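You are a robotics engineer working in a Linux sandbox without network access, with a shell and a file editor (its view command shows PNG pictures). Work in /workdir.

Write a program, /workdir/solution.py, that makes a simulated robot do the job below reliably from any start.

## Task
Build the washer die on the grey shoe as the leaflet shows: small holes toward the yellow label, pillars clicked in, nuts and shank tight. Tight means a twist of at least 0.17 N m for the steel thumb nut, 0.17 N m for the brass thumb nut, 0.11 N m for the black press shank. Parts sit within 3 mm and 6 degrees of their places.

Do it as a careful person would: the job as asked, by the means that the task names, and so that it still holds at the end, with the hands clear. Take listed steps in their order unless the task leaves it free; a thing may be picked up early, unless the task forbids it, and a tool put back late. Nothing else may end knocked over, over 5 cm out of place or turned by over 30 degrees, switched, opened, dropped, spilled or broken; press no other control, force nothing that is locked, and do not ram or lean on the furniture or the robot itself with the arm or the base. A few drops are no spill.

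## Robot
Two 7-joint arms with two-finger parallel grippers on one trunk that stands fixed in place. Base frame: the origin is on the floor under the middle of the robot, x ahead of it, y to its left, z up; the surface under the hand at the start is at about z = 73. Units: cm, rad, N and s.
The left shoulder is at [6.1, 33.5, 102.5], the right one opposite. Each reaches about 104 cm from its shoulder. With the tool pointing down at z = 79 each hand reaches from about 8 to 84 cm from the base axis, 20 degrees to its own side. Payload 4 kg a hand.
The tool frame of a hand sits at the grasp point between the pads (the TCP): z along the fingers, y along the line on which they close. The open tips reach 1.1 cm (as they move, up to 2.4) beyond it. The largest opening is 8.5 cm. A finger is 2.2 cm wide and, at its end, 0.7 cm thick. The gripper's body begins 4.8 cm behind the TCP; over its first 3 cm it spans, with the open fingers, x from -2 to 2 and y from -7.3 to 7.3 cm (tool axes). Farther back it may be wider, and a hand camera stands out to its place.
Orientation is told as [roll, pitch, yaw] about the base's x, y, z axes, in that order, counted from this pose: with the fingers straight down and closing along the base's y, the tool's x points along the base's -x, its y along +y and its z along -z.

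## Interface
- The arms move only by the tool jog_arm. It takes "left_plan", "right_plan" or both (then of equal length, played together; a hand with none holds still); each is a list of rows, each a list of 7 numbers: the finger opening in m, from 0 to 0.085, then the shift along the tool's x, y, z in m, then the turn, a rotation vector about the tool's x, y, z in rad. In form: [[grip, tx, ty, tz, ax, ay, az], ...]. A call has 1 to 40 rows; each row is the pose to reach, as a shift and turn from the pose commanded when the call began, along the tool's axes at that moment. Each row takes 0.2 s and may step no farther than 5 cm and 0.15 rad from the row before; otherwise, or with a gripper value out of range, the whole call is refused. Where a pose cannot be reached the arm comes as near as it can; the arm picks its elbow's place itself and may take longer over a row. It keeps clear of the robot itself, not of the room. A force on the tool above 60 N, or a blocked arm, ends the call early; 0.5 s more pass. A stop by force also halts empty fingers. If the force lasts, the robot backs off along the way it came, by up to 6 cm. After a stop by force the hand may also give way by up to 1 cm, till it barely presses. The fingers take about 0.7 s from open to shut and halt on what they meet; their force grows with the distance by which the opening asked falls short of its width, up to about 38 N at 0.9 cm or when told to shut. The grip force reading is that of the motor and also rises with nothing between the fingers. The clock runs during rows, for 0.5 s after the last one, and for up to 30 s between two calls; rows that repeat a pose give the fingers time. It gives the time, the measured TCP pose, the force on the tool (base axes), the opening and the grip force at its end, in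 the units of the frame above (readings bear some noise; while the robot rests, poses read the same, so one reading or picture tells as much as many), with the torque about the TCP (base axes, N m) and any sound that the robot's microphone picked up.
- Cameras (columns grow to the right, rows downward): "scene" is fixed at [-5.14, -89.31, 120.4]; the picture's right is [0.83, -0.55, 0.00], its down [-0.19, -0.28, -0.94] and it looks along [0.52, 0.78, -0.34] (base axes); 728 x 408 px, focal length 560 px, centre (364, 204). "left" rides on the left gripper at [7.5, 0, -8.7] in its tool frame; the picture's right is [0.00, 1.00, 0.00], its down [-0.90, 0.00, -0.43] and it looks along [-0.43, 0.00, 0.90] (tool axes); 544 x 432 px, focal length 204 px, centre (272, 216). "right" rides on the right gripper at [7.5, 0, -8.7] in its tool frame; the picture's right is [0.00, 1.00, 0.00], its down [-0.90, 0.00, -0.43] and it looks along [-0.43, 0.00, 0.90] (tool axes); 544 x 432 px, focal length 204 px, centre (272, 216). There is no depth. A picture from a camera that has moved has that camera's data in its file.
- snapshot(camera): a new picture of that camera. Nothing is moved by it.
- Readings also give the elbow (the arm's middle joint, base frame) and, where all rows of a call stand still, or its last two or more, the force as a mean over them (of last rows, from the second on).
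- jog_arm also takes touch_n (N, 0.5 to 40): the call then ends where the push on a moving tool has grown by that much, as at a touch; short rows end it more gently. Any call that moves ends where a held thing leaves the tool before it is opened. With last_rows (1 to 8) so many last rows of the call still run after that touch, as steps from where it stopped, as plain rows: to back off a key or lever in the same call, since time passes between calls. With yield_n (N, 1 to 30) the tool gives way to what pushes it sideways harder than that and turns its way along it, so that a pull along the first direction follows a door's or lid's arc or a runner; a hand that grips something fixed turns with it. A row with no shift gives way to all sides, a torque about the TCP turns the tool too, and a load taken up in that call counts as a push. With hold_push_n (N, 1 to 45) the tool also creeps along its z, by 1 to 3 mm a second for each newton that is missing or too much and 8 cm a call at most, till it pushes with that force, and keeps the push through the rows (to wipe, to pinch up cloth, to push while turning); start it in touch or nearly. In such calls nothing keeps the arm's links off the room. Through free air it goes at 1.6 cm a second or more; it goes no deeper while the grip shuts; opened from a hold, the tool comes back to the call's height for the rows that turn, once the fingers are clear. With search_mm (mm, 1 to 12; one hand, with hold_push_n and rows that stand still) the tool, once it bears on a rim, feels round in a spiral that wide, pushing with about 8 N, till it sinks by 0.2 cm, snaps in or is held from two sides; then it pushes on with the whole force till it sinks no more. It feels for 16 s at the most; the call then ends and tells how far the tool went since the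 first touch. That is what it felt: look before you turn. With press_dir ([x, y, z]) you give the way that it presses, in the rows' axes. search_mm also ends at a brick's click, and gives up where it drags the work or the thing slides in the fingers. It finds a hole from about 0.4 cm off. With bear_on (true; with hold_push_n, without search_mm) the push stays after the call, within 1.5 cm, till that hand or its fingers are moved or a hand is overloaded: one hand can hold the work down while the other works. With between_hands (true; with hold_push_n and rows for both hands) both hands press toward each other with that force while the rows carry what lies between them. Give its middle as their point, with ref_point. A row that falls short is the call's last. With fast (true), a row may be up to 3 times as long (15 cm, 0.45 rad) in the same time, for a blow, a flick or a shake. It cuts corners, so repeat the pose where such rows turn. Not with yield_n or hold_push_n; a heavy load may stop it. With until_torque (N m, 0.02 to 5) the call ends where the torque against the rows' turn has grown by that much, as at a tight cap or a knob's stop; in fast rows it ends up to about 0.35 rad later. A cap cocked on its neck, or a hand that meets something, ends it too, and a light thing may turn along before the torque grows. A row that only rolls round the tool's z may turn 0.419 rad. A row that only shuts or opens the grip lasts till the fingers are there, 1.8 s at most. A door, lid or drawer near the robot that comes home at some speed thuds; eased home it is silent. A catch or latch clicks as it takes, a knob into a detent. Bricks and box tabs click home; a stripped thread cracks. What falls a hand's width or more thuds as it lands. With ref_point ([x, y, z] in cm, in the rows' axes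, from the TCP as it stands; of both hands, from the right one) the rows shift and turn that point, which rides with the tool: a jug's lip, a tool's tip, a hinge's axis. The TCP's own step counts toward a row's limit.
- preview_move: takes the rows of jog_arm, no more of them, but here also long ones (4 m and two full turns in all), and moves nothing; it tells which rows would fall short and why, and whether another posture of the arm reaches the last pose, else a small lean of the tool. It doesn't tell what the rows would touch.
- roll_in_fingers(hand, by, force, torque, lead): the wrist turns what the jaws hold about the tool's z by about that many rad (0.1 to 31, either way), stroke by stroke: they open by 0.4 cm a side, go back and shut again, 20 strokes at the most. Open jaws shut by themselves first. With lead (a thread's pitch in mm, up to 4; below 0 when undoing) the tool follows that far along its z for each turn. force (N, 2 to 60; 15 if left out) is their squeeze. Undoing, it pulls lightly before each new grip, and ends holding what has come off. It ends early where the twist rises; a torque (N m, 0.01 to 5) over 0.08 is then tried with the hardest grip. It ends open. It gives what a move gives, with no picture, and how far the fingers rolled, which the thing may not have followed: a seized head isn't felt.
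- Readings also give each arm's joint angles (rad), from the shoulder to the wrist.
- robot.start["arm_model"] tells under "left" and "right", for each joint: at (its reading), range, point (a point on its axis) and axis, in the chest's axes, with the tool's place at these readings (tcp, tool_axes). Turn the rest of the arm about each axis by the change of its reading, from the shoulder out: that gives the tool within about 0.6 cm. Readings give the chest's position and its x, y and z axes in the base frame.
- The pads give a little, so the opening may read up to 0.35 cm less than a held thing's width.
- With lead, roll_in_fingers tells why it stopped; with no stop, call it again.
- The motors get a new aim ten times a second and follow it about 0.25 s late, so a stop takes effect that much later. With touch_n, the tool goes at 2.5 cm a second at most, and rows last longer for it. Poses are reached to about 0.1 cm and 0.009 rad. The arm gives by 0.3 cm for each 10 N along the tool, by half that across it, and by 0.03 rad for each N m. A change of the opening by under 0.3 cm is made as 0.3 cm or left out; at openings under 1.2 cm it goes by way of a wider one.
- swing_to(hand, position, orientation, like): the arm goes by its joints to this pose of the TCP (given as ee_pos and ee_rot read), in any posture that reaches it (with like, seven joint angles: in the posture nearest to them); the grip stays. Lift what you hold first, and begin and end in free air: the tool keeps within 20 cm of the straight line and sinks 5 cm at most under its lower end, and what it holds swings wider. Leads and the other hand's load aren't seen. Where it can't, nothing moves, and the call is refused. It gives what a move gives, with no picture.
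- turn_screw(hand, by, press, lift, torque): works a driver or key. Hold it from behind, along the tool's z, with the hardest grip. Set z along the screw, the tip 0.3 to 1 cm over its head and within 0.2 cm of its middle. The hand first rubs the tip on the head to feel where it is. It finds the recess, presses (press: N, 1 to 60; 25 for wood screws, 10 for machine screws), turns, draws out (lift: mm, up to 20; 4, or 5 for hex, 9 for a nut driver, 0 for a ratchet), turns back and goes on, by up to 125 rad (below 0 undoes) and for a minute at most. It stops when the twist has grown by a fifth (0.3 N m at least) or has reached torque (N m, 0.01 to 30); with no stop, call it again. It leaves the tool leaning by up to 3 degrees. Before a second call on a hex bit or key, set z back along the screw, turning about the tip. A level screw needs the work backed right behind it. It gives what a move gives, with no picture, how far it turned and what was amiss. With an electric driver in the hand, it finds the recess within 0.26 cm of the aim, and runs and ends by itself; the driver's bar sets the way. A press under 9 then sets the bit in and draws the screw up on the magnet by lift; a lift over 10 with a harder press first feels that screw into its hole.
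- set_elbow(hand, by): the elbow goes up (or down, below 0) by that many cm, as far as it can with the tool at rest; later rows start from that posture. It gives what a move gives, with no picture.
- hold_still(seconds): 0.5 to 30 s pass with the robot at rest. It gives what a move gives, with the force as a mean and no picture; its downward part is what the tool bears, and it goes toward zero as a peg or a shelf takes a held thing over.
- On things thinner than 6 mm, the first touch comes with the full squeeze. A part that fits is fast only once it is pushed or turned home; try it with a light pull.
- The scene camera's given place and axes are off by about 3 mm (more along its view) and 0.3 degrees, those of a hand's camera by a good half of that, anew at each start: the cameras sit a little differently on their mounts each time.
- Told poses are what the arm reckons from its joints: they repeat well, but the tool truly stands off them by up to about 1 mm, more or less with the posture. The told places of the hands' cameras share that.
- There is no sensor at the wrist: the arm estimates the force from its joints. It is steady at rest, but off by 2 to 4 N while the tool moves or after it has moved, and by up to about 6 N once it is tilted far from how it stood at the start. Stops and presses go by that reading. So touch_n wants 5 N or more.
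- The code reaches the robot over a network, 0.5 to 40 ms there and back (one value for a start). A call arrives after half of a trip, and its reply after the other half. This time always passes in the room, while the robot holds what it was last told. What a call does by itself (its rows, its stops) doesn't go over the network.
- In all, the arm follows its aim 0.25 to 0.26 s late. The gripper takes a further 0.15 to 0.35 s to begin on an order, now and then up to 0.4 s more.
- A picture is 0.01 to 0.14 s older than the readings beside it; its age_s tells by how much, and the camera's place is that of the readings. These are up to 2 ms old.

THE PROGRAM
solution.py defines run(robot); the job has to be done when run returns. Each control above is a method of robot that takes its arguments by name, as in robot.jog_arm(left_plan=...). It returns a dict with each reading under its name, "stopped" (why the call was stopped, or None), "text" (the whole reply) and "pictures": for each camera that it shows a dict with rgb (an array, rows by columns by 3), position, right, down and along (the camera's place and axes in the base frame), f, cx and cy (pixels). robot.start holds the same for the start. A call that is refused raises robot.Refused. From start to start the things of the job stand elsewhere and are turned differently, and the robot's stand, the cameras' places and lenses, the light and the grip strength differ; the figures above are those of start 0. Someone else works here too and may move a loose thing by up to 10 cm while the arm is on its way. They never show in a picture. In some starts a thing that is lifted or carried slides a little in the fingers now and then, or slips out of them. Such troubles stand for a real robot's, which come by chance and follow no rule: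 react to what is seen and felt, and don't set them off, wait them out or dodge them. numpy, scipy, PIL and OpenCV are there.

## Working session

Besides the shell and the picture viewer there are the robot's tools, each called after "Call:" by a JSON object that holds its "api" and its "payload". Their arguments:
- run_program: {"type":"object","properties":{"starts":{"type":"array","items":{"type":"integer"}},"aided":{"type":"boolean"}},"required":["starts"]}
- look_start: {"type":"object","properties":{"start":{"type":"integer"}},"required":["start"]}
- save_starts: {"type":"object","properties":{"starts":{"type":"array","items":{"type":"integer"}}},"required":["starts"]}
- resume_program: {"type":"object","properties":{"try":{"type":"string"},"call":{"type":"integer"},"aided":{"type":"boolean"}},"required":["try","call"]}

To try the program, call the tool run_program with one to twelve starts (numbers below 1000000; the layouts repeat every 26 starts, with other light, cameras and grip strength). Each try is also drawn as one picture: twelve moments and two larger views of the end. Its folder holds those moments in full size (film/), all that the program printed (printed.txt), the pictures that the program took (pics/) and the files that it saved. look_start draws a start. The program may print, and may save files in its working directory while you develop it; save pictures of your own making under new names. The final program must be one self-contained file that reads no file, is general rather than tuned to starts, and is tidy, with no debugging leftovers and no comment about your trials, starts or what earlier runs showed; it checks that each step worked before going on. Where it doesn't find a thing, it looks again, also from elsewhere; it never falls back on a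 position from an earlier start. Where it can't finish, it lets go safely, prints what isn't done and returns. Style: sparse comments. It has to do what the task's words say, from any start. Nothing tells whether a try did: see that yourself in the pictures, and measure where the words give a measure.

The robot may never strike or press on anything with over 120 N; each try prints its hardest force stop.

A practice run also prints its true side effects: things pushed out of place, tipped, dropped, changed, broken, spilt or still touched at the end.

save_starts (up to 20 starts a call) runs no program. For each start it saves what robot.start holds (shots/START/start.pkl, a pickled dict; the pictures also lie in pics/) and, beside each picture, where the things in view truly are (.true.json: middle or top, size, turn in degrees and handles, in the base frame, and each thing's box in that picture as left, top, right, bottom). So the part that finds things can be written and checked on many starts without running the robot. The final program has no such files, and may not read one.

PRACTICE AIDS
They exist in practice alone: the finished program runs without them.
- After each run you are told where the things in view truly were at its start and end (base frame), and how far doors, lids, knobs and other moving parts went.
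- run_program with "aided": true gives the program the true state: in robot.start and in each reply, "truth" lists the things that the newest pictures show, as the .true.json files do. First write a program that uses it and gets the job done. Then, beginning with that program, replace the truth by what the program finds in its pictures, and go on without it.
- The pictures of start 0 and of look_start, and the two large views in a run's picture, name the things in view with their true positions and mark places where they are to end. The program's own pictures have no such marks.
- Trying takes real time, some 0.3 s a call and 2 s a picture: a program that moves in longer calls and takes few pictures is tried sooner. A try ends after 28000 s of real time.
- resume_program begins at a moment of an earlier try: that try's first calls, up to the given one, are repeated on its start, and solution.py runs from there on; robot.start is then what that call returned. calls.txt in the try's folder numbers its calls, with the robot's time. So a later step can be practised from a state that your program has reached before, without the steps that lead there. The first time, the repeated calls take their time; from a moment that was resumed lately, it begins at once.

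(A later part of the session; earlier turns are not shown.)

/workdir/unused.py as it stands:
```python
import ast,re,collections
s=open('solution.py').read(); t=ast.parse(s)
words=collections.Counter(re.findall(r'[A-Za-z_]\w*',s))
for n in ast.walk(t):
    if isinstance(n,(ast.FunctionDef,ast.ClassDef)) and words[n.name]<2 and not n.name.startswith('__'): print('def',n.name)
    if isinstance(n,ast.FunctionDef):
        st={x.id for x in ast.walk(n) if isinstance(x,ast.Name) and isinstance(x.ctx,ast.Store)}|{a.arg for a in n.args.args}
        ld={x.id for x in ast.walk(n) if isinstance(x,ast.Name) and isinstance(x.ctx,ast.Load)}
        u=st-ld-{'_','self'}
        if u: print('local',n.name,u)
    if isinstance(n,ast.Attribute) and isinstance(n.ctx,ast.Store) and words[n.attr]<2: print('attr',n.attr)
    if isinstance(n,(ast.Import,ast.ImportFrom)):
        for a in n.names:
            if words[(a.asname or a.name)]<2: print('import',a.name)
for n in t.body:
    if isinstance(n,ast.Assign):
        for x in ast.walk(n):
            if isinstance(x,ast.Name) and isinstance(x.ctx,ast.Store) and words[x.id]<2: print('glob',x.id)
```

```bash
cd /workdir && cat src/l_job.py | grep -v '#DBG$'
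```

```text
# ---------------------------------------------------------------- the job

def spiral(n, snug):
    """The nth shift (x, y, turn) of a search that starts dense, and stays so for a snug fit."""
    r = np.sqrt(n) * (0.022 if snug else 0.035 * (1 + (n / 25) ** 2))
    return r * vec(np.cos(2.4 * n), np.sin(2.4 * n), np.sin(1.3 * n) / 12)


def apart(a, b):
    """The most that a point of a part moves between two poses."""
    return np.linalg.norm(a.points - b.world(a.solid.points), axis=1).max()


def held_pose(part, view, axes, pads):
    """Fits a part that is held between pads: as it was taken, or slid and swung between them."""
    def rated(trial, penalty, shift, spin):
        fit(trial, [view], (), (5, 3, 2, 1.5), shift, spin, axes)
        trial.score = agreement(trial, [view]) - penalty
        return trial

    if part.kind.round:
        trials = [rated(part.moved(axes[:, 0] * x), 0.15 * bool(x), (0.3, 0.1, 0), (0, 0, 0))
                  for x in (0, 0.45, -0.45, 0.9)]
    else:
        trials = [rated(part.copy(), 0, (0.3, 0.1, 0), (0, 0, 0.004))]
        for angle, slide in itertools.product((0, 0.08, -0.08), (0, 0.5)):
            R = turn(axes[:, 1] * angle)
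            trial = Thing(part.kind, R @ part.R, pads + R @ (part.t - pads) - UP * slide)
            if apart(rated(trial, 0.04, (0.3, 0.1, 0.3), (0.002, 0.06, 0.004)), trials[0]) > 0.18:
                trials.append(trial)
    return max(trials, key=lambda t: t.score)


class Job(Planner):
    def __init__(self, robot):
        super().__init__(robot)
        self.steps = leaflet_steps()
        self.lost = []

    def miss(self, thing, why):
        self.scene.refute(thing)
        raise Lost(why, thing.kind, thing.middle)

    def locate(self, move):
        """Measures the part from over it; False if the plan has to be made anew."""
        arm, thing, scene = move.arm, move.thing, self.scene
        others, views = scene.others(thing), [arm.look()]
        seen = fit(thing.copy(), views, others, (8, 5, 3, 2, 1.5))
        seen.score = likeness(seen, views, others)
        if seen.score < min(0.22, 0.45 * thing.score) or np.linalg.norm(seen.middle - thing.middle) > 0.7:
            self.miss(thing, 'is not where it was')
        if not thing.kind.round and thing.kind is not TOP and not thing.on_edge:
            twin = right_way_round(seen, views, others)
            if twin is not seen:
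                thing.R, thing.t = twin.R, twin.t
                return False
        move.stance = move.stance.carried(thing, seen)
        p, R = move.grasp.on(move.stance)
        if not all(arm.kin.reaches(p + UP * rise, R, 0.4) for rise in (0, LOOK_RISE)):
            thing.R, thing.t = seen.R, seen.t
            return False
        gone = [t for t in self.forget_moved(views, thing) if np.linalg.norm(t.middle - thing.middle) < 18]
        self.lost += [(t.middle, t.kind) for t in gone]
        return not gone

    def pick(self, move):
        arm, grasp, scene = move.arm, move.grasp, self.scene
        self.use(arm)
        p, R = grasp.on(move.stance)
        self.open_hand(arm, min(OPEN, grasp.width + 4))
        self.go(arm, p + UP * LOOK_RISE, R)
        if not self.locate(move):
            return False
        p, R = grasp.on(move.stance)
        top = move.thing.points[:, 2].max()
        tips = p[2] + (hand_points(round(grasp.width, 1))[0] @ R[2]).min()
        arm.move(p + UP * min(LOOK_RISE, top + 0.7 - tips), R, grip=grasp.width + move.play, rest=2)
        scene.things.remove(move.thing)
        if not arm.lower(p[2], 0.4):
            arm.lift(5)
            self.miss(move.thing, 'could not be reached')
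        arm.fingers(0)
        if abs(arm.width - grasp.width) > (0.4 if move.seat else 0.55):
            arm.fingers(max(arm.width, grasp.width) + move.play)
            arm.lift(5)
            self.miss(move.thing, 'was not between the fingers')
        scene.note_grip(move.thing)
        arm.load = copy.copy(grasp)
        arm.load.t = grasp.t + grasp.R @ ((arm.pos - p) @ R * (1, 0, 1))
        arm.lift(2.5, 0.7)
        return True

    def regard(self, arm, view, least=0.0):
        """Corrects where the load is thought to sit in the fingers; gives by how much."""
        part = arm.load.part(arm.pos, arm.axes)
        seen = held_pose(part, view, arm.axes, arm.pos + arm.axes[:, 2] * (tip_length(arm.width) - 0.5))
        moved = apart(seen, part)
        if moved < least or seen.score < 0.22:
            return 0.0
        if part.kind.round and moved < 0.12:  # so little is as likely an error of the fit
            seen.t = (seen.t + part.t) / 2
        arm.load.R, arm.load.t = seen.R.T @ arm.axes, seen.local(arm.pos)
        return moved

    def let_go(self, arm, thing, width):
        arm.ease()
        arm.load = None
        self.scene.things.append(thing)
        arm.fingers(max(arm.width, width))
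        tips = arm.pos[2] + (hand_points(round(arm.width, 1))[0] @ arm.axes[2]).min()
        arm.lift(max(0, thing.points[:, 2].max() - tips) + 2, 1)

    def set_down(self, arm, target, release):
        p, R = arm.load.on(target)
        self.go(arm, p + UP * (arm.load.hover + 0.4), R)
        if not target.kind.round and self.regard(arm, arm.look(), 0.3):
            p, R = arm.load.on(target)
            arm.move(p + UP * 3, R)
        if arm.lower(p[2] + 0.5, 0.4):
            arm.lower(p[2] - 0.35, 0.1, 5)
        if arm.pos[2] > p[2] + arm.load.slack + 0.5:
            self.shunned.append(vec(*target.middle[:2], TABLE))
            arm.lift(2)
            raise Trouble('the spot is not free')
        thing = target.moved(vec(*(arm.pos - p)[:2], TABLE - target.points[:, 2].min()))
        thing.score, thing.placed = 1, True
        self.let_go(arm, thing, arm.load.width + release)
        if thing.on_edge:
            self.scene.things.remove(thing)
            raise Lost('has tipped over', thing.kind, thing.middle, thing)

    def turn_over(self, giver):
        """Passes a plate to the other hand, which takes it from its far side."""
        taker = next(arm for arm in self.arms if arm is not giver)
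        level = {arm: rot_x(-arm.kin.sign * PI / 2) @ tool_axes(PI) for arm in self.arms}
        self.go(giver, HANDOVER, level[giver])
        self.regard(giver, giver.look(), 0.15)
        part = giver.load.part(giver.pos, giver.axes).reversed()
        taken = (part.middle - giver.pos) @ giver.axes[:, 0]
        holds = [Grasp(part.kind, 0, taken - np.copysign(2.9, taken), 0, part.kind.hold, 0, yaw) for yaw in (0, PI)]
        grasp = max(holds, key=lambda g: g.on(part)[1][:, 0] @ level[taker][:, 0])
        p, R = grasp.on(part)
        self.open_hand(taker)
        try:
            self.go(taker, p - 9 * R[:, 2], R)
            taker.move(p - 3 * R[:, 2], grip=grasp.width + 1.8, rest=1)
            taker.move(p, step=0.5, rest=1)
            taker.fingers(0)
            if abs(taker.width - grasp.width) < 0.4:
                giver.load, taker.load, self.active = None, grasp, taker
                self.scene.senses[part.kind] = 1
        finally:
            empty = giver if taker.load else taker
            empty.fingers(OPEN)
            empty.move(empty.aim - 14 * empty.aim_axes[:, 2])
            self.park(empty)

    def put_aside(self, arm):
        """Stands or lays what the arm holds on a free spot, or failing that on whatever is below it."""
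        for upright in (True, True, False, False):
            part = arm.load.part(arm.pos, arm.axes)
            attitudes = [R if upright else R @ part.R for R in flat(15, 2 * PI)]
            spots, relief = self.free_spots(part, [arm]), Relief(self.scene.things)
            _, target, release = self.best_spot(arm, arm.load, part, attitudes, spots, relief)
            try:
                if target is not None:
                    return self.set_down(arm, target, release)
            except Trouble:
                if not arm.load:
                    raise
        arm.lower(TABLE)
        part = arm.load.part(arm.pos, arm.axes)
        self.let_go(arm, part, arm.width + 1)
        self.miss(part, 'found no free place')

    def take_aim(self, arm, seat, target):
        """Measures the load and the work in one picture; gives the load's place as seen from there."""
        p, R = arm.load.on(target)
        p = p + UP * (seat.entry + arm.load.hover)
        if not seat.kind.round:
            side = self.scene.shoe.R[:, 1]
            p += 6 * side * np.sign(side @ (arm.kin.shoulder - p))
            p += UP * self.shortfall(self.outline(arm), p, R, 1.5)
        self.go(arm, p, R)
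        view = arm.look()
        moved = self.regard(arm, view)
        if seat.kind.round and moved > (0.2 if seat.torque else 0.33):
            raise Trouble(f'the {seat.kind.name} is off the middle of the fingers')
        base = next(t for t in self.scene.things if t.kind is seat.base)
        others = self.scene.others(base) + [arm.load.part(arm.pos, arm.axes)]
        seen = fit(base.copy(), [view], others, (3, 2, 1.5, 1.5), (0.15, 0.15, 0), (0, 0, 0.003))
        return target.carried(base, seen) if agreement(seen, [view], others) > 0.3 else target

    def feel_in(self, arm, seat, target):
        """Lowers the load, hopping about where it is caught; gives how high it is left, None if it won't go in."""
        def pose(shift, height):
            p, R = arm.load.on(target.spun(shift[2] * (not kind.round)))
            return p + vec(*shift[:2], height), R

        def left():
            part = arm.load.part(arm.pos, arm.axes)
            return part.t[2] - target.t[2] + (not kind.round) * 0.7 * part.solid.radius * abs(part.R[2, 0])

        kind, goal, slack = seat.kind, max(seat.catch, seat.stop(arm.load)), arm.load.slack
        centre, hops = np.zeros(3), 0
        arm.move(*pose(centre, max(left(), seat.entry + arm.load.hover)), rest=1)
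        arm.lower(pose(centre, seat.entry + 0.25)[0][2], 0.3)
        centre[2] = wrap(target.yaw - arm.load.part(arm.pos, arm.axes).yaw)
        shift, level, height = centre, left(), left()
        mouth = seat.entry if level < seat.entry + 0.38 else level  # higher when the load has slid down
        for _ in range(90 if mouth == seat.entry or not seat.torque else 0):
            depth = mouth - level
            if hops > 1 and depth > 0.4 and not kind.round:
                return level
            if hops:
                lifted, shift = pose(shift, level + 0.18), centre + spiral(hops, kind in RINGS)
                arm.follow([lifted] * 2 + [pose(shift, level + h) for h in (0.18, 0.18, -0.06, -0.3, -0.3)])
            elif kind.round and depth > 0.4:
                arm.lower(pose(shift, goal - 0.2)[0][2])
            else:
                arm.move(*pose(shift, max(goal - 0.2, level - (0.7 if depth > 1.2 else 0.32))), step=0.16, rest=1)
            if not kind.round:
                self.regard(arm, arm.look(), 0.15)
            last, height = height, left()
            if kind in RINGS and hops > 1 and last - 0.14 < height < level - 0.13:  # it only tips in the fingers
                break
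            if height < goal + seat.leeway(hops):
                return height
            if height < level - 0.13:
                level, centre, hops = height, shift, 0
                continue
            level, hops = level if hops else height, hops + 1
            if hops > (20 if seat.rim else 6) and not seat.torque and level < min(goal + slack + 0.3, mouth - 0.5):
                arm.move(*pose(centre, level - 1.0), step=0.2, rest=2)
                return level
            if hops > (28 if mouth == seat.entry else 13):
                break
        arm.move(*pose(centre, level + 0.2), step=0.2)
        arm.lift(max(seat.entry + arm.load.hover - level, seat.entry + 0.8), 0.4)
        return None

    def insert(self, move):
        arm, seat = move.arm, move.seat
        for each in self.arms:
            each.clicks = 0
        seat.fell_in = False
        left = self.feel_in(arm, seat, self.take_aim(arm, seat, move.target))
        if left is None:
            for below in self.steps[max(0, [seat in step for step in self.steps].index(True) - 1)]:
                below.done = below.done and below.kind is PILLAR
            raise Trouble(f'the {seat.kind.name} did not go in')
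        if seat.torque:
            home = arm.pos - UP * left
            arm.move(vec(*arm.aim[:2], arm.pos[2] - 4 * arm.GIVE), step=0.2, rest=1)  # a light push starts the thread
            seat.tight = self.tighten(arm, seat, home, seat.catch)
        self.let_go(arm, seat.fill(self.scene.shoe, left * (not seat.torque)), move.grasp.width + move.release)
        if seat.torque and not seat.tight:
            self.unseat(seat, 'did not come tight')

    def try_thread(self, move):
        """Tells which face of the top plate is up: from the wrong one, the shank sinks in and meets no thread."""
        arm, seat = move.arm, move.seat
        left = self.feel_in(arm, seat, self.take_aim(arm, seat, move.target))
        if left is not None:
            home = arm.pos[2] - left
            arm.move(vec(*arm.aim[:2], home), step=0.2, rest=1)
            self.scene.senses[TOP] = 1 if arm.pos[2] > home + seat.catch / 2 else -1
            del self.scene.fell[TOP]
            arm.lift(seat.entry + 1.5, 0.3)

    def tighten(self, arm, seat, home, left):
        """Screws a part down, the hand following it to home; True if the twist rose when little was left."""
        arm.load, per_rad, sunk = None, seat.pitch / (20 * PI), 0.0
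        for _ in range(9):
            margin = 0.075 if sunk < left + 0.1 else 0.025  # a weak grip slips before the higher twist
            sunk += per_rad * arm.roll(30, lead=seat.pitch, torque=seat.torque + margin)
            if 'rose to the torque' in arm.text:
                if sunk > left - 0.35 * seat.catch:
                    return True
                sunk -= per_rad * arm.roll(-sunk / per_rad - 1, lead=-seat.pitch, force=40)
            elif arm.width < 1 or sunk > left + 0.9:
                break
            else:
                arm.move(home + UP * max(left - sunk, 0), step=0.2, rest=1)
        return False

    def tighten_again(self, seat):
        """Takes a new grip on a part that is on its thread already."""
        move = self.plan_fitting(seat.thing, seat)
        if move is None:
            raise Stuck(f'the fingers cannot turn the {seat.kind.name}')
        arm, (home, R) = move.arm, move.grasp.on(move.target)
        self.use(arm)
        self.open_hand(arm, move.grasp.width + move.release)
        self.go(arm, home + UP * (seat.catch + move.grasp.hover + 1), R)
        if arm.lower(home[2] + seat.proud):
            seat.tight = self.tighten(arm, seat, home, seat.proud)
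        self.scene.things.remove(seat.thing)
        self.let_go(arm, seat.fill(self.scene.shoe), move.grasp.width + move.release)
        if not seat.tight:
            self.unseat(seat, 'did not come tight')

    def touch_down(self, touch, deeper):
        """Sets the finger tips on a part, feeling for it so much deeper than it should be."""
        self.use(touch.arm)
        self.open_hand(touch.arm, touch.width)
        self.go(touch.arm, touch.p + UP * 2, touch.R)
        touch.arm.lower(touch.p[2] - deeper, 0.2)

    def slide(self, touch):
        arm, thing = touch.arm, touch.thing
        self.touch_down(touch, 1.0)
        there = -0.22 < arm.pos[2] - touch.p[2] < 0.5
        if there:
            start = arm.pos
            arm.press(9)
            arm.press(9, touch.shift)
            thing.t += (arm.pos - start) * (1, 1, 0)
        arm.lift(4)
        if not there:
            self.miss(thing, 'is not where it was')

    def push(self, seat, force, more=0.0, x=0.0):
        """Presses on a part, at x astride a plate's guide, and by more N; gives its height before and after."""
        thing, width = seat.thing, 3.2 * bool(x)
        attitudes = map(tool_axes, thing.yaw + vec(0, PI) if x else SPINS)
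        touch = self.plan_touch(thing, -UP * seat.proud, attitudes, x, width)
        if touch is None:
            raise Stuck(f'the fingers cannot press on the {thing.kind.name}')
        arm, home = touch.arm, touch.p[2] - seat.proud
        self.touch_down(touch, seat.proud + 0.5)
        before = arm.pos[2] - home
        arm.press(force)
        if more:
            arm.move(arm.aim - UP * arm.GIVE * more, step=0.15, rest=3)
        arm.lift(1.0, 1.0)
        arm.lower(home - 0.5, 0.2)
        after = arm.pos[2] - home
        arm.lift(3)
        return before, after

    def walk_home(self, seat):
        """Presses down a plate that binds on its guides, always at its higher end."""
        x = PILLAR_X if seat.kind in (HOLDER, TOP) else STUD_X
        heights = {x: np.inf, -x: np.inf}
        for n in range(12):
            end = max(heights, key=heights.get)
            heights[end] = self.push(seat, min(45, 18 + 9 * n), x=end)[1]
            if max(heights.values()) < 0.2:
                self.scene.things = self.scene.others(seat.thing) + [seat.fill(self.scene.shoe)]
                return
        self.unseat(seat, 'sticks on its guides')

    def sits(self, thing, views):
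        """Whether the pictures show the part in its place."""
        others = self.scene.others(thing)
        seen = fit(thing.copy(), views, others, (4, 3, 2, 1.5), (0.08, 0.08, 0.3), (0.05, 0.05, 0.01))
        score = max(agreement(seen, [v], others) for v in views) if views else 0
        return score > 0.3 and np.linalg.norm(seen.middle - thing.middle) < 0.28 and seen.tilt < 0.1

    def secure(self, seat):
        """Presses a part home if it needs that, and checks it."""
        if seat.torque and not seat.tight:
            self.tighten_again(seat)
        elif seat.proud:
            self.walk_home(seat)
        thing = seat.thing
        if thing.kind is PILLAR:
            for more in (0, 8, 8):
                before, after = self.push(seat, seat.push, more)
                if any(arm.clicks for arm in self.arms) or (after < 0.1 and before - after > 0.08):
                    break
            else:
                self.unseat(seat, 'did not click in')
        elif seat.push and (proud := self.push(seat, seat.push)[1]) > 0.22:
            if thing.kind in RINGS or proud > 0.8:
                self.unseat(seat, 'stands proud')
            seat.vacate(proud)
            raise Trouble(f'the {thing.kind.name} stands proud')
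        self.open_hand(self.active)
        view = self.active.look()
        if not self.sits(thing, [view]) and not self.sits(thing, self.look_round(thing.middle, 3)):
            self.unseat(seat, 'is not in its place')
        seat.done = True

    def unseat(self, seat, why):
        thing, seat.thing, seat.tight = seat.thing, None, False
        self.scene.things.remove(thing)
        raise Lost(why, thing.kind, thing.middle)

    def deliver(self, move):
        if move.seat and move.seat.trial:
            self.try_thread(move)
        elif move.seat:
            self.insert(move)
        elif self.scene.upside_down(move.thing):
            self.turn_over(move.arm)
        else:
            if move.thing.placed and abs(move.thing.tilt - move.target.tilt) < 0.1:  # its last spot was of no use
                self.shunned.append(vec(*move.thing.middle[:2], TABLE))
            self.set_down(move.arm, move.target, move.release)

    def advance(self, seats):
        """Does the next thing that these seats need."""
        scene, kind = self.scene, seats[0].kind
        parts = [t for t in scene.loose() if t.kind is kind]
        empty = [seat for seat in seats if not seat.thing]
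        fallen = [(s, t) for s in empty for t in parts if not s.fell_in and s.takes(t, scene.shoe)]
        if self.active.load:
            self.put_aside(self.active)
        elif self.lost:
            near, lost = self.lost.pop()
            self.search(near, lost, empty if lost is kind else [])
        elif fallen:
            seat, thing = fallen[0]
            seat.fell_in = not seat.torque
            above = thing.points[:, 2].max() - seat.pose(scene.shoe).points[:, 2].max()
            scene.things = scene.others(thing) + [seat.fill(scene.shoe, above)]
        elif any(seat.thing for seat in seats):
            self.secure(next(seat for seat in seats if seat.thing))
        elif not parts:
            self.search(scene.dropped.get(kind, scene.shoe.t), kind, empty)
            if not any(t.kind is kind for t in scene.loose()):
                raise Stuck(f'the {kind.name} was not found')
        elif not scene.sense(parts[0]) and parts[0].placed:
            self.advance([shank_seat(*scene.shoe.local(parts[0].t), trial=True, fell_in=True)])
        elif (move := self.next_move(seats)) is None:
            if len(scene.doubts(parts[0])) > 1:
                raise Stuck(f'there is no way to take the {kind.name}')
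            self.miss(parts[0], 'seems out of reach')
        elif isinstance(move, Touch):
            self.slide(move)
        else:
            if self.pick(move):
                self.deliver(move)

    def build(self):
        self.survey()
        turns = collections.Counter()
        while todo := [seat for step in self.steps for seat in step if not seat.done]:
            kind = todo[0].kind
            turns[kind] += 1
            if turns[kind] > 10 + 18 * kind.count:
                raise Stuck(f'the {kind.name} went wrong too often')
            try:
                self.advance([seat for seat in todo if seat.kind is kind])
            except Lost as lost:
                self.scene.note_fall(lost.falling)
                self.lost.append((lost.near, lost.kind))
            except Trouble:
                continue

    def clear_away(self):
        for arm in sorted(self.arms, key=lambda a: a is not self.active):
            with contextlib.suppress(Trouble):
                if arm.load:
                    self.put_aside(arm)
            with contextlib.suppress(Trouble):
                self.park(arm)


def run(robot):
    job = Job(robot)
    try:
        job.build()
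    except (Trouble, Stuck) as trouble:
        print('Stopped:', trouble)
    finally:
        job.clear_away()
    undone = [seat.kind.name for step in job.steps for seat in step if not seat.done]
    print('Not done: ' + ', '.join(undone) if undone else 'The die is built.')
```

```bash
cd /workdir && cat src/k_plan.py | grep -v '#DBG$'
```

```text
# ---------------------------------------------------------------- planning

@dataclasses.dataclass(eq=False)
class Seat:
    """A part's place in the shoe's frame, and how the part gets there."""

    kind: Kind
    x: float
    y: float
    z: float
    entry: float  # how far over its place the part first meets the work
    base: Kind = SHOE  # what it is lined up with
    rim: float = 0.0  # a surface that the fingers must stay above
    catch: float = 0.0  # how far over its place a thread or a snap holds it up
    push: float = 0.0
    torque: float = 0.0
    pitch: float = 1.25
    thing: Thing = None
    proud: float = 0.0
    tight: bool = False
    done: bool = False
    fell_in: bool = False
    trial: bool = False  # the part is only tried here, and taken out again

    def pose(self, shoe, above=0.0):
        return Thing(self.kind, shoe.R, shoe.world(vec(self.x, self.y, self.z + above)))

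    def rests(self, shoe):
        """Poses of a part that has dropped straight in; a punch may stop on the stripper plate."""
        return [self.pose(shoe, above) for above in ((0, 0.45) if self.kind in PUNCHES else (self.catch,))]

    def cocked(self, shoe):
        """Poses of a part that is caught askew on its way in."""
        if not self.kind.round:
            return [self.pose(shoe, above).tilted(shoe.R[:, 1] * angle)
                    for above in np.arange(0.6, self.entry + 0.5, 0.6) for angle in (-0.06, 0, 0.06)]
        axes = [R[0] for R in flat(30, 2 * PI)]
        if self.kind in RINGS:
            return [self.pose(shoe, 0.6).tilted(angle * axis) for axis in axes for angle in (0.55, PI / 2)]
        foot = self.pose(shoe, self.entry - 0.3).t
        return [Thing(self.kind, turn(angle * axis), foot) for axis in axes for angle in (0.12, 0.24, 0.36)]

    def fill(self, shoe, above=0.0):
        """Takes the part as being here; a plate or a threaded part may stand that far above."""
        self.proud = above if above > 0.25 and (self.torque or not self.kind.round) else 0.0
        self.thing = self.pose(shoe, self.proud)
        self.thing.fitted = True
        return self.thing

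    def vacate(self, above):
        """Takes the part as loose again, caught that far over its place."""
        thing, self.thing, self.fell_in = self.thing, None, True
        thing.t[2] += above
        thing.score, thing.fitted, thing.guided = 0.2, False, True

    def takes(self, thing, shoe):
        """Whether a part lies in this seat, or so that a push will put it there."""
        place = self.pose(shoe)
        off, R = place.local(thing.middle) - thing.solid.middle, place.R.T @ thing.R
        upright = (abs(R[2, 2]) if self.kind.two_ended else R[2, 2]) > 0.99
        in_line = self.kind.round or (abs(R[0, 0]) if self.kind is TOP else R[0, 0]) > 0.99
        low = -0.3 < off[2] < (0.8 if self.push else self.catch + 0.3 if self.kind.round else self.entry - 0.4)
        return thing.kind is self.kind and upright and in_line and low and np.hypot(*off[:2]) < 0.25

    def stop(self, grasp):
        """How far over its place the part has to be let go."""
        return max(0.0, self.rim + 0.12 - self.z - grasp.low)

    def leeway(self, tries):
        """How far short of its goal the part counts as in; a punch can still catch on the stripper plate there."""
        if self.kind in PUNCHES:
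            return 0.08
        return min(0.16, 0.09 + 0.015 * tries) if self.torque or self.rim else 0.2


def shank_seat(x, y, z, **options):
    """The shank's place in a top plate that lies there."""
    return Seat(SHANK, x, y, z + 0.28, 0.92, TOP, catch=0.47, torque=0.11, pitch=1.5, **options)


def leaflet_steps():
    def both(kind, x, *args, **options):
        return [Seat(kind, side * x, 0, *args, **options) for side in (1, -1)]

    return [[Seat(DIE, 0, 0, 2.2, 3.1)],
            [Seat(LARGE_RING, 0, LARGE_Y, 2.2, 1.2, DIE, rim=3.4, push=12)],
            [Seat(SMALL_RING, 0, SMALL_Y, 2.2, 1.2, DIE, rim=3.4, push=12)],
            [Seat(STRIPPER, 0, 0, 3.4, 1.9)],
            both(STEEL_NUT, STUD_X, 4.4, 1.0, catch=0.75, torque=0.17),
            both(PILLAR, PILLAR_X, 0.6, 1.6, catch=0.13, push=45),
            both(SPRING, PILLAR_X, 2.2, 8.4),
            both(BUSH, PILLAR_X, 6.2, 4.4),
            [Seat(HOLDER, 0, 0, 6.8, 3.35)],
            [Seat(LARGE_PUNCH, 0, LARGE_Y, 3.9, 4.1, HOLDER, rim=8.0, push=8)],
            [Seat(SMALL_PUNCH, 0, SMALL_Y, 3.9, 4.1, HOLDER, rim=8.0, push=8)],
            [Seat(SPACER, 0, 0, 8.0, 3.0, HOLDER)],
            [Seat(TOP, 0, 0, 8.8, 2.2, HOLDER)],
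            both(BRASS_NUT, STUD_X, 10.0, 1.0, TOP, catch=0.75, torque=0.17),
            [shank_seat(0, 0, 8.8)]]


@dataclasses.dataclass
class Move:
    cost: float
    arm: Arm
    grasp: Grasp
    thing: Thing
    stance: Thing
    play: float
    target: Thing
    release: float
    seat: Seat = None


@dataclasses.dataclass
class Touch:
    """How the finger tips bear on a part, and how far they draw it along."""

    cost: float
    arm: Arm
    thing: Thing
    p: np.ndarray
    R: np.ndarray
    shift: np.ndarray
    width: float


LOOK_RISE = 6.5
HANDOVER = vec(48, 0, 98)


class Planner(Worker):
    """Chooses which arm takes which part, how, and where to."""

    def __init__(self, robot):
        super().__init__(robot)
        self.shunned = []

    def plan_fitting(self, thing, seat):
        """The best way to take a part straight to its seat; None if there is none."""
        relief, best = Relief(self.scene.others(thing)), None
        sources, targets = stances(thing), stances(seat.pose(self.scene.shoe))
        for grasp in grasps(thing.kind):
            stop = seat.stop(grasp)
            if best and grasp.cost > best.cost - 0.3:
                break
            if abs(grasp.slant) > thing.kind.slant or stop > min(1.4, seat.entry - 0.35):
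                continue
            if seat.torque and (grasp.across or grasp.low < 0.3):
                continue
            above = [t.moved(UP * stop) for t in targets]
            for arm in self.arms:
                rise = seat.entry + grasp.hover - stop
                there, target, release = best_stance(arm, grasp, above, relief, rise, grasp.releases)
                if target is not None:
                    target = target.moved(-UP * stop)
                    here, stance, play = best_stance(arm, grasp, sources, relief, LOOK_RISE, grasp.plays)
                    cost = grasp.cost + here + there + 0.2 * (arm is not self.active)
                    if stance is not None and (best is None or cost < best.cost):
                        best = Move(cost, arm, grasp, thing, stance, play, target, release, seat)
        return best

    def free_spots(self, thing, takers):
        """Roomy places on the table that these arms reach from straight above, the handiest first."""
        grid = np.stack(np.meshgrid(np.arange(34, 64, 2.0), np.arange(-40, 41, 2.0), [TABLE]), -1).reshape(-1, 3)
        space = np.min([np.minimum.reduce([t.distance(grid + UP * h, False) for h in (0.5, 2.5)])
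                        for t in self.scene.others(thing)], axis=0)
        space -= 0 if thing.kind.round else thing.solid.radius - 3
        reach = np.array([np.linalg.norm((grid - arm.kin.shoulder)[:, :2], axis=1) for arm in takers])
        reach = np.where(reach > 33, reach, np.inf).min(0)
        cost = 3 * np.maximum(0, 9 - space) + 0.1 * np.linalg.norm(grid - thing.middle, axis=1)
        cost += 0.1 * np.linalg.norm(grid - self.scene.shoe.t, axis=1) + np.maximum(0, reach - 60)
        good = (space > 3.5) & (reach < 66)
        spots = []
        for spot in grid[good][np.argsort(cost[good])]:
            if all(np.linalg.norm(spot - s) > 7 for s in spots + self.shunned):
                spots.append(spot)
        return spots[:5]

    def plan_setting(self, thing, takers):
        """The best way to stand a part on a free spot, or else to lay it there."""
        relief, kind = Relief(self.scene.others(thing)), thing.kind
        spots = self.free_spots(thing, takers)
        upright, lies = flat(15, 2 * PI), kind.round and thing.tilt > 1
        lying = [R @ rot_y(PI / 2) @ rot_z(a) for R in flat(30, 2 * PI) if R[0, 0] < -0.4 for a in (0, PI)]
        ends = [upright, lying] if lies else [upright]
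        ways = [(thing, end) for end in ends]
        if thing.on_edge:  # held by its faces, it is set down leaning and sinks flat as the fingers open
            leaning = [R @ rot_x(a) for R in flat(30, 2 * PI) for a in (0.95, -0.95)]
            ways += [(thing.leaning(tilt), leaning) for tilt in np.linspace(thing.tilt, PI / 2, 3)]
        if not lies and not thing.level:
            ways += [(thing.righted(share), upright) for share in (0.35, 0.7, 1)]
        ways += [(thing.moved(UP * shallower), end) for shallower in (0.2, 0.45) for end in ends]
        for source, attitudes in ways:
            best, sources = None, stances(source)
            for grasp, arm in itertools.product(grasps(kind), self.arms):
                if best and grasp.cost > best.cost - 1.0:
                    break
                here, stance, play = best_stance(arm, grasp, sources, relief, LOOK_RISE, grasp.plays)
                if stance is not None:
                    there, target, release = self.best_spot(arm, grasp, thing, attitudes, spots, relief)
                    cost = grasp.cost + here + there + 3 * (self.scene.upside_down(thing) and not grasp.across)
                    if target is not None and (best is None or cost < best.cost):
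                        best = Move(cost, arm, grasp, thing, stance, play, target, release)
            if best:
                return best
        return None

    def best_spot(self, arm, grasp, thing, attitudes, spots, relief):
        """Where and how a part is best let go; a squat one may be, a little above the table."""
        kind = thing.kind
        above = np.clip(0.15 - grasp.low, 0, 0.55) if kind.squat and attitudes[0][2, 2] > 0.999 else 0
        for n, spot in enumerate(spots):
            poses = [Thing(kind, R, spot + UP * (above - (kind.solid.points @ R[2]).min())) for R in attitudes]
            poses = poses if kind.round else [t for t in poses if not clash(t, self.scene.others(thing))]
            cost, target, release = best_stance(arm, grasp, poses, relief, 4, grasp.releases)
            if target is not None:
                return cost + 0.3 * n + 3 * above, target, release
        return np.inf, None, 0

    def plan_touch(self, thing, shift, attitudes, x=0.0, width=0.0):
        """The best way to bear on a part's top, x from its middle, while it moves by shift; None if there is none."""
        nearest = min(self.arms, key=lambda a: np.linalg.norm(a.kin.shoulder - thing.t))
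        way = [(by, Relief(self.scene.others(thing) + [thing.moved(by)])) for by in np.outer((0, 0.5, 1), shift)]
        top, options = thing.world(vec(x, 0, thing.kind.height)), []
        if thing.tilt > 1:
            top = vec(*thing.middle[:2], 2 * thing.middle[2] - thing.points[:, 2].min())
        for R in attitudes:
            p = top - R @ vec(-1.1 * np.sign(R[2, 0].round(2)), 0, tip_length(width))
            if all(room(p + by + UP * 0.3, R, (width,), relief) for by, relief in way):
                for arm in self.arms:
                    cost = sum(arm.kin.posture(q, R, arm.joints)[1] for q in (p + UP * 2, p + shift))
                    cost += 3 * (arm is not nearest) + 5 * abs(R[2, 0])
                    options.append(Touch(cost, arm, thing, p, R, shift, width))
        return min((o for o in options if o.cost < np.inf), key=lambda o: o.cost, default=None)

    def plan_sliding(self, thing):
        """The shortest free slide of a plate or a lying part to where the fingers can take it."""
        relief, outline = Relief(self.scene.others(thing)), thing.points
        lengthwise, anyhow = ([tool_axes(yaw, lean) for lean in (0, 0.35, 0.7) for yaw in yaws]
                              for yaws in (thing.yaw + vec(PI / 2, -PI / 2), SPINS[::2]))
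        ways = [(anyhow, 2.3 * (thing.kind in (DIE, STRIPPER, SPACER)), 0)]  # the tips keep clear of the large holes
        ways = ways if thing.kind.round else [(lengthwise, 0, 3.4)] + ways
        holds = [grasp for grasp in grasps(thing.kind) if (abs(grasp.slant) > 1.5) == thing.kind.round][:8]
        for distance in (2.5, 4.5, 7, 11):
            options = []
            for shift in (distance * R[0] for R in flat(30, 2 * PI)):
                swept = np.vstack([outline + share * shift for share in np.linspace(0.1, 1, 8)])
                if (relief.at(swept) < swept[:, 2] + 0.2).all() and swept[:, 0].min() > 32:
                    options += [(best_stance(arm, grasp, stances(thing.moved(shift)), relief, LOOK_RISE,
                                             grasp.plays[:2])[0] + grasp.cost, shift)
                                for arm in self.arms for grasp in holds]
            for way, (cost, shift) in itertools.product(ways, sorted(options, key=lambda o: o[0])[:8]):
                if cost < np.inf and (touch := self.plan_touch(thing, shift, *way)):
                    return touch
        return None

    def in_the_way(self, thing, seat):
        """A loose part that lies on this one or on its seat."""
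        seated = seat.pose(self.scene.shoe)
        for other in self.scene.loose():
            p = other.points
            for below in (thing, seated) if other is not thing and other.kind is not seat.base else ():
                flat_p = np.c_[p[:, :2], np.full(len(p), below.middle[2])]
                over = below.distance(flat_p, False) < (0.3 if below is seated else -0.1)
                if over.any() and (p[over, 2].min() > below.middle[2] if below is thing
                                   else p[:, 2].max() > seated.t[2]):
                    return other
        return None

    def next_move(self, seats):
        """Fits a part if that can be done in one go, else moves it, or what hinders it, to a free spot."""
        things = [t for t in self.scene.loose() if t.kind is seats[0].kind]
        blocker = self.in_the_way(things[0], seats[0])
        if blocker is None or len(things) > 1:
            direct = [self.plan_fitting(t, s) for t in things for s in seats
                      if t.level and self.scene.sense(t) > 0 and self.in_the_way(t, s) is None]
            if any(direct):
                return min(filter(None, direct), key=lambda m: m.cost)
        if blocker:
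            return self.plan_setting(blocker, self.arms) or self.plan_freeing(blocker, seats[0])
        over = seats[0].pose(self.scene.shoe).t + UP * (seats[0].entry + seats[0].kind.hold + 5)
        takers = [arm for arm in self.arms if arm.kin.reaches(over, DOWN)] or self.arms
        moves = [self.plan_setting(t, takers) for t in things]
        if any(moves):
            return min(filter(None, moves), key=lambda m: m.cost)
        return self.plan_freeing(things[0], seats[0])

    def plan_freeing(self, thing, seat):
        """Makes room for the fingers by sliding the part, or by taking a neighbour away."""
        if (thing.tilt > 1) == thing.kind.round and (touch := self.plan_sliding(thing)):
            return touch
        near = sorted(self.scene.loose(), key=lambda t: t.distance(thing.middle, False))
        near = [t for t in near if t is not thing and not t.placed and t.distance(thing.middle, False) < 12]
        return next(filter(None, (self.plan_setting(t, self.arms) for t in near[:3]
                                  if not self.in_the_way(t, seat))), None)
```

```bash
cd /workdir && cp solution.py solution_038.py && rm -rf src_038 && cp -r src src_038; df -h /workdir | tail -1
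```

```text
/dev/vda        252G  8.4G   73G  11% /
```

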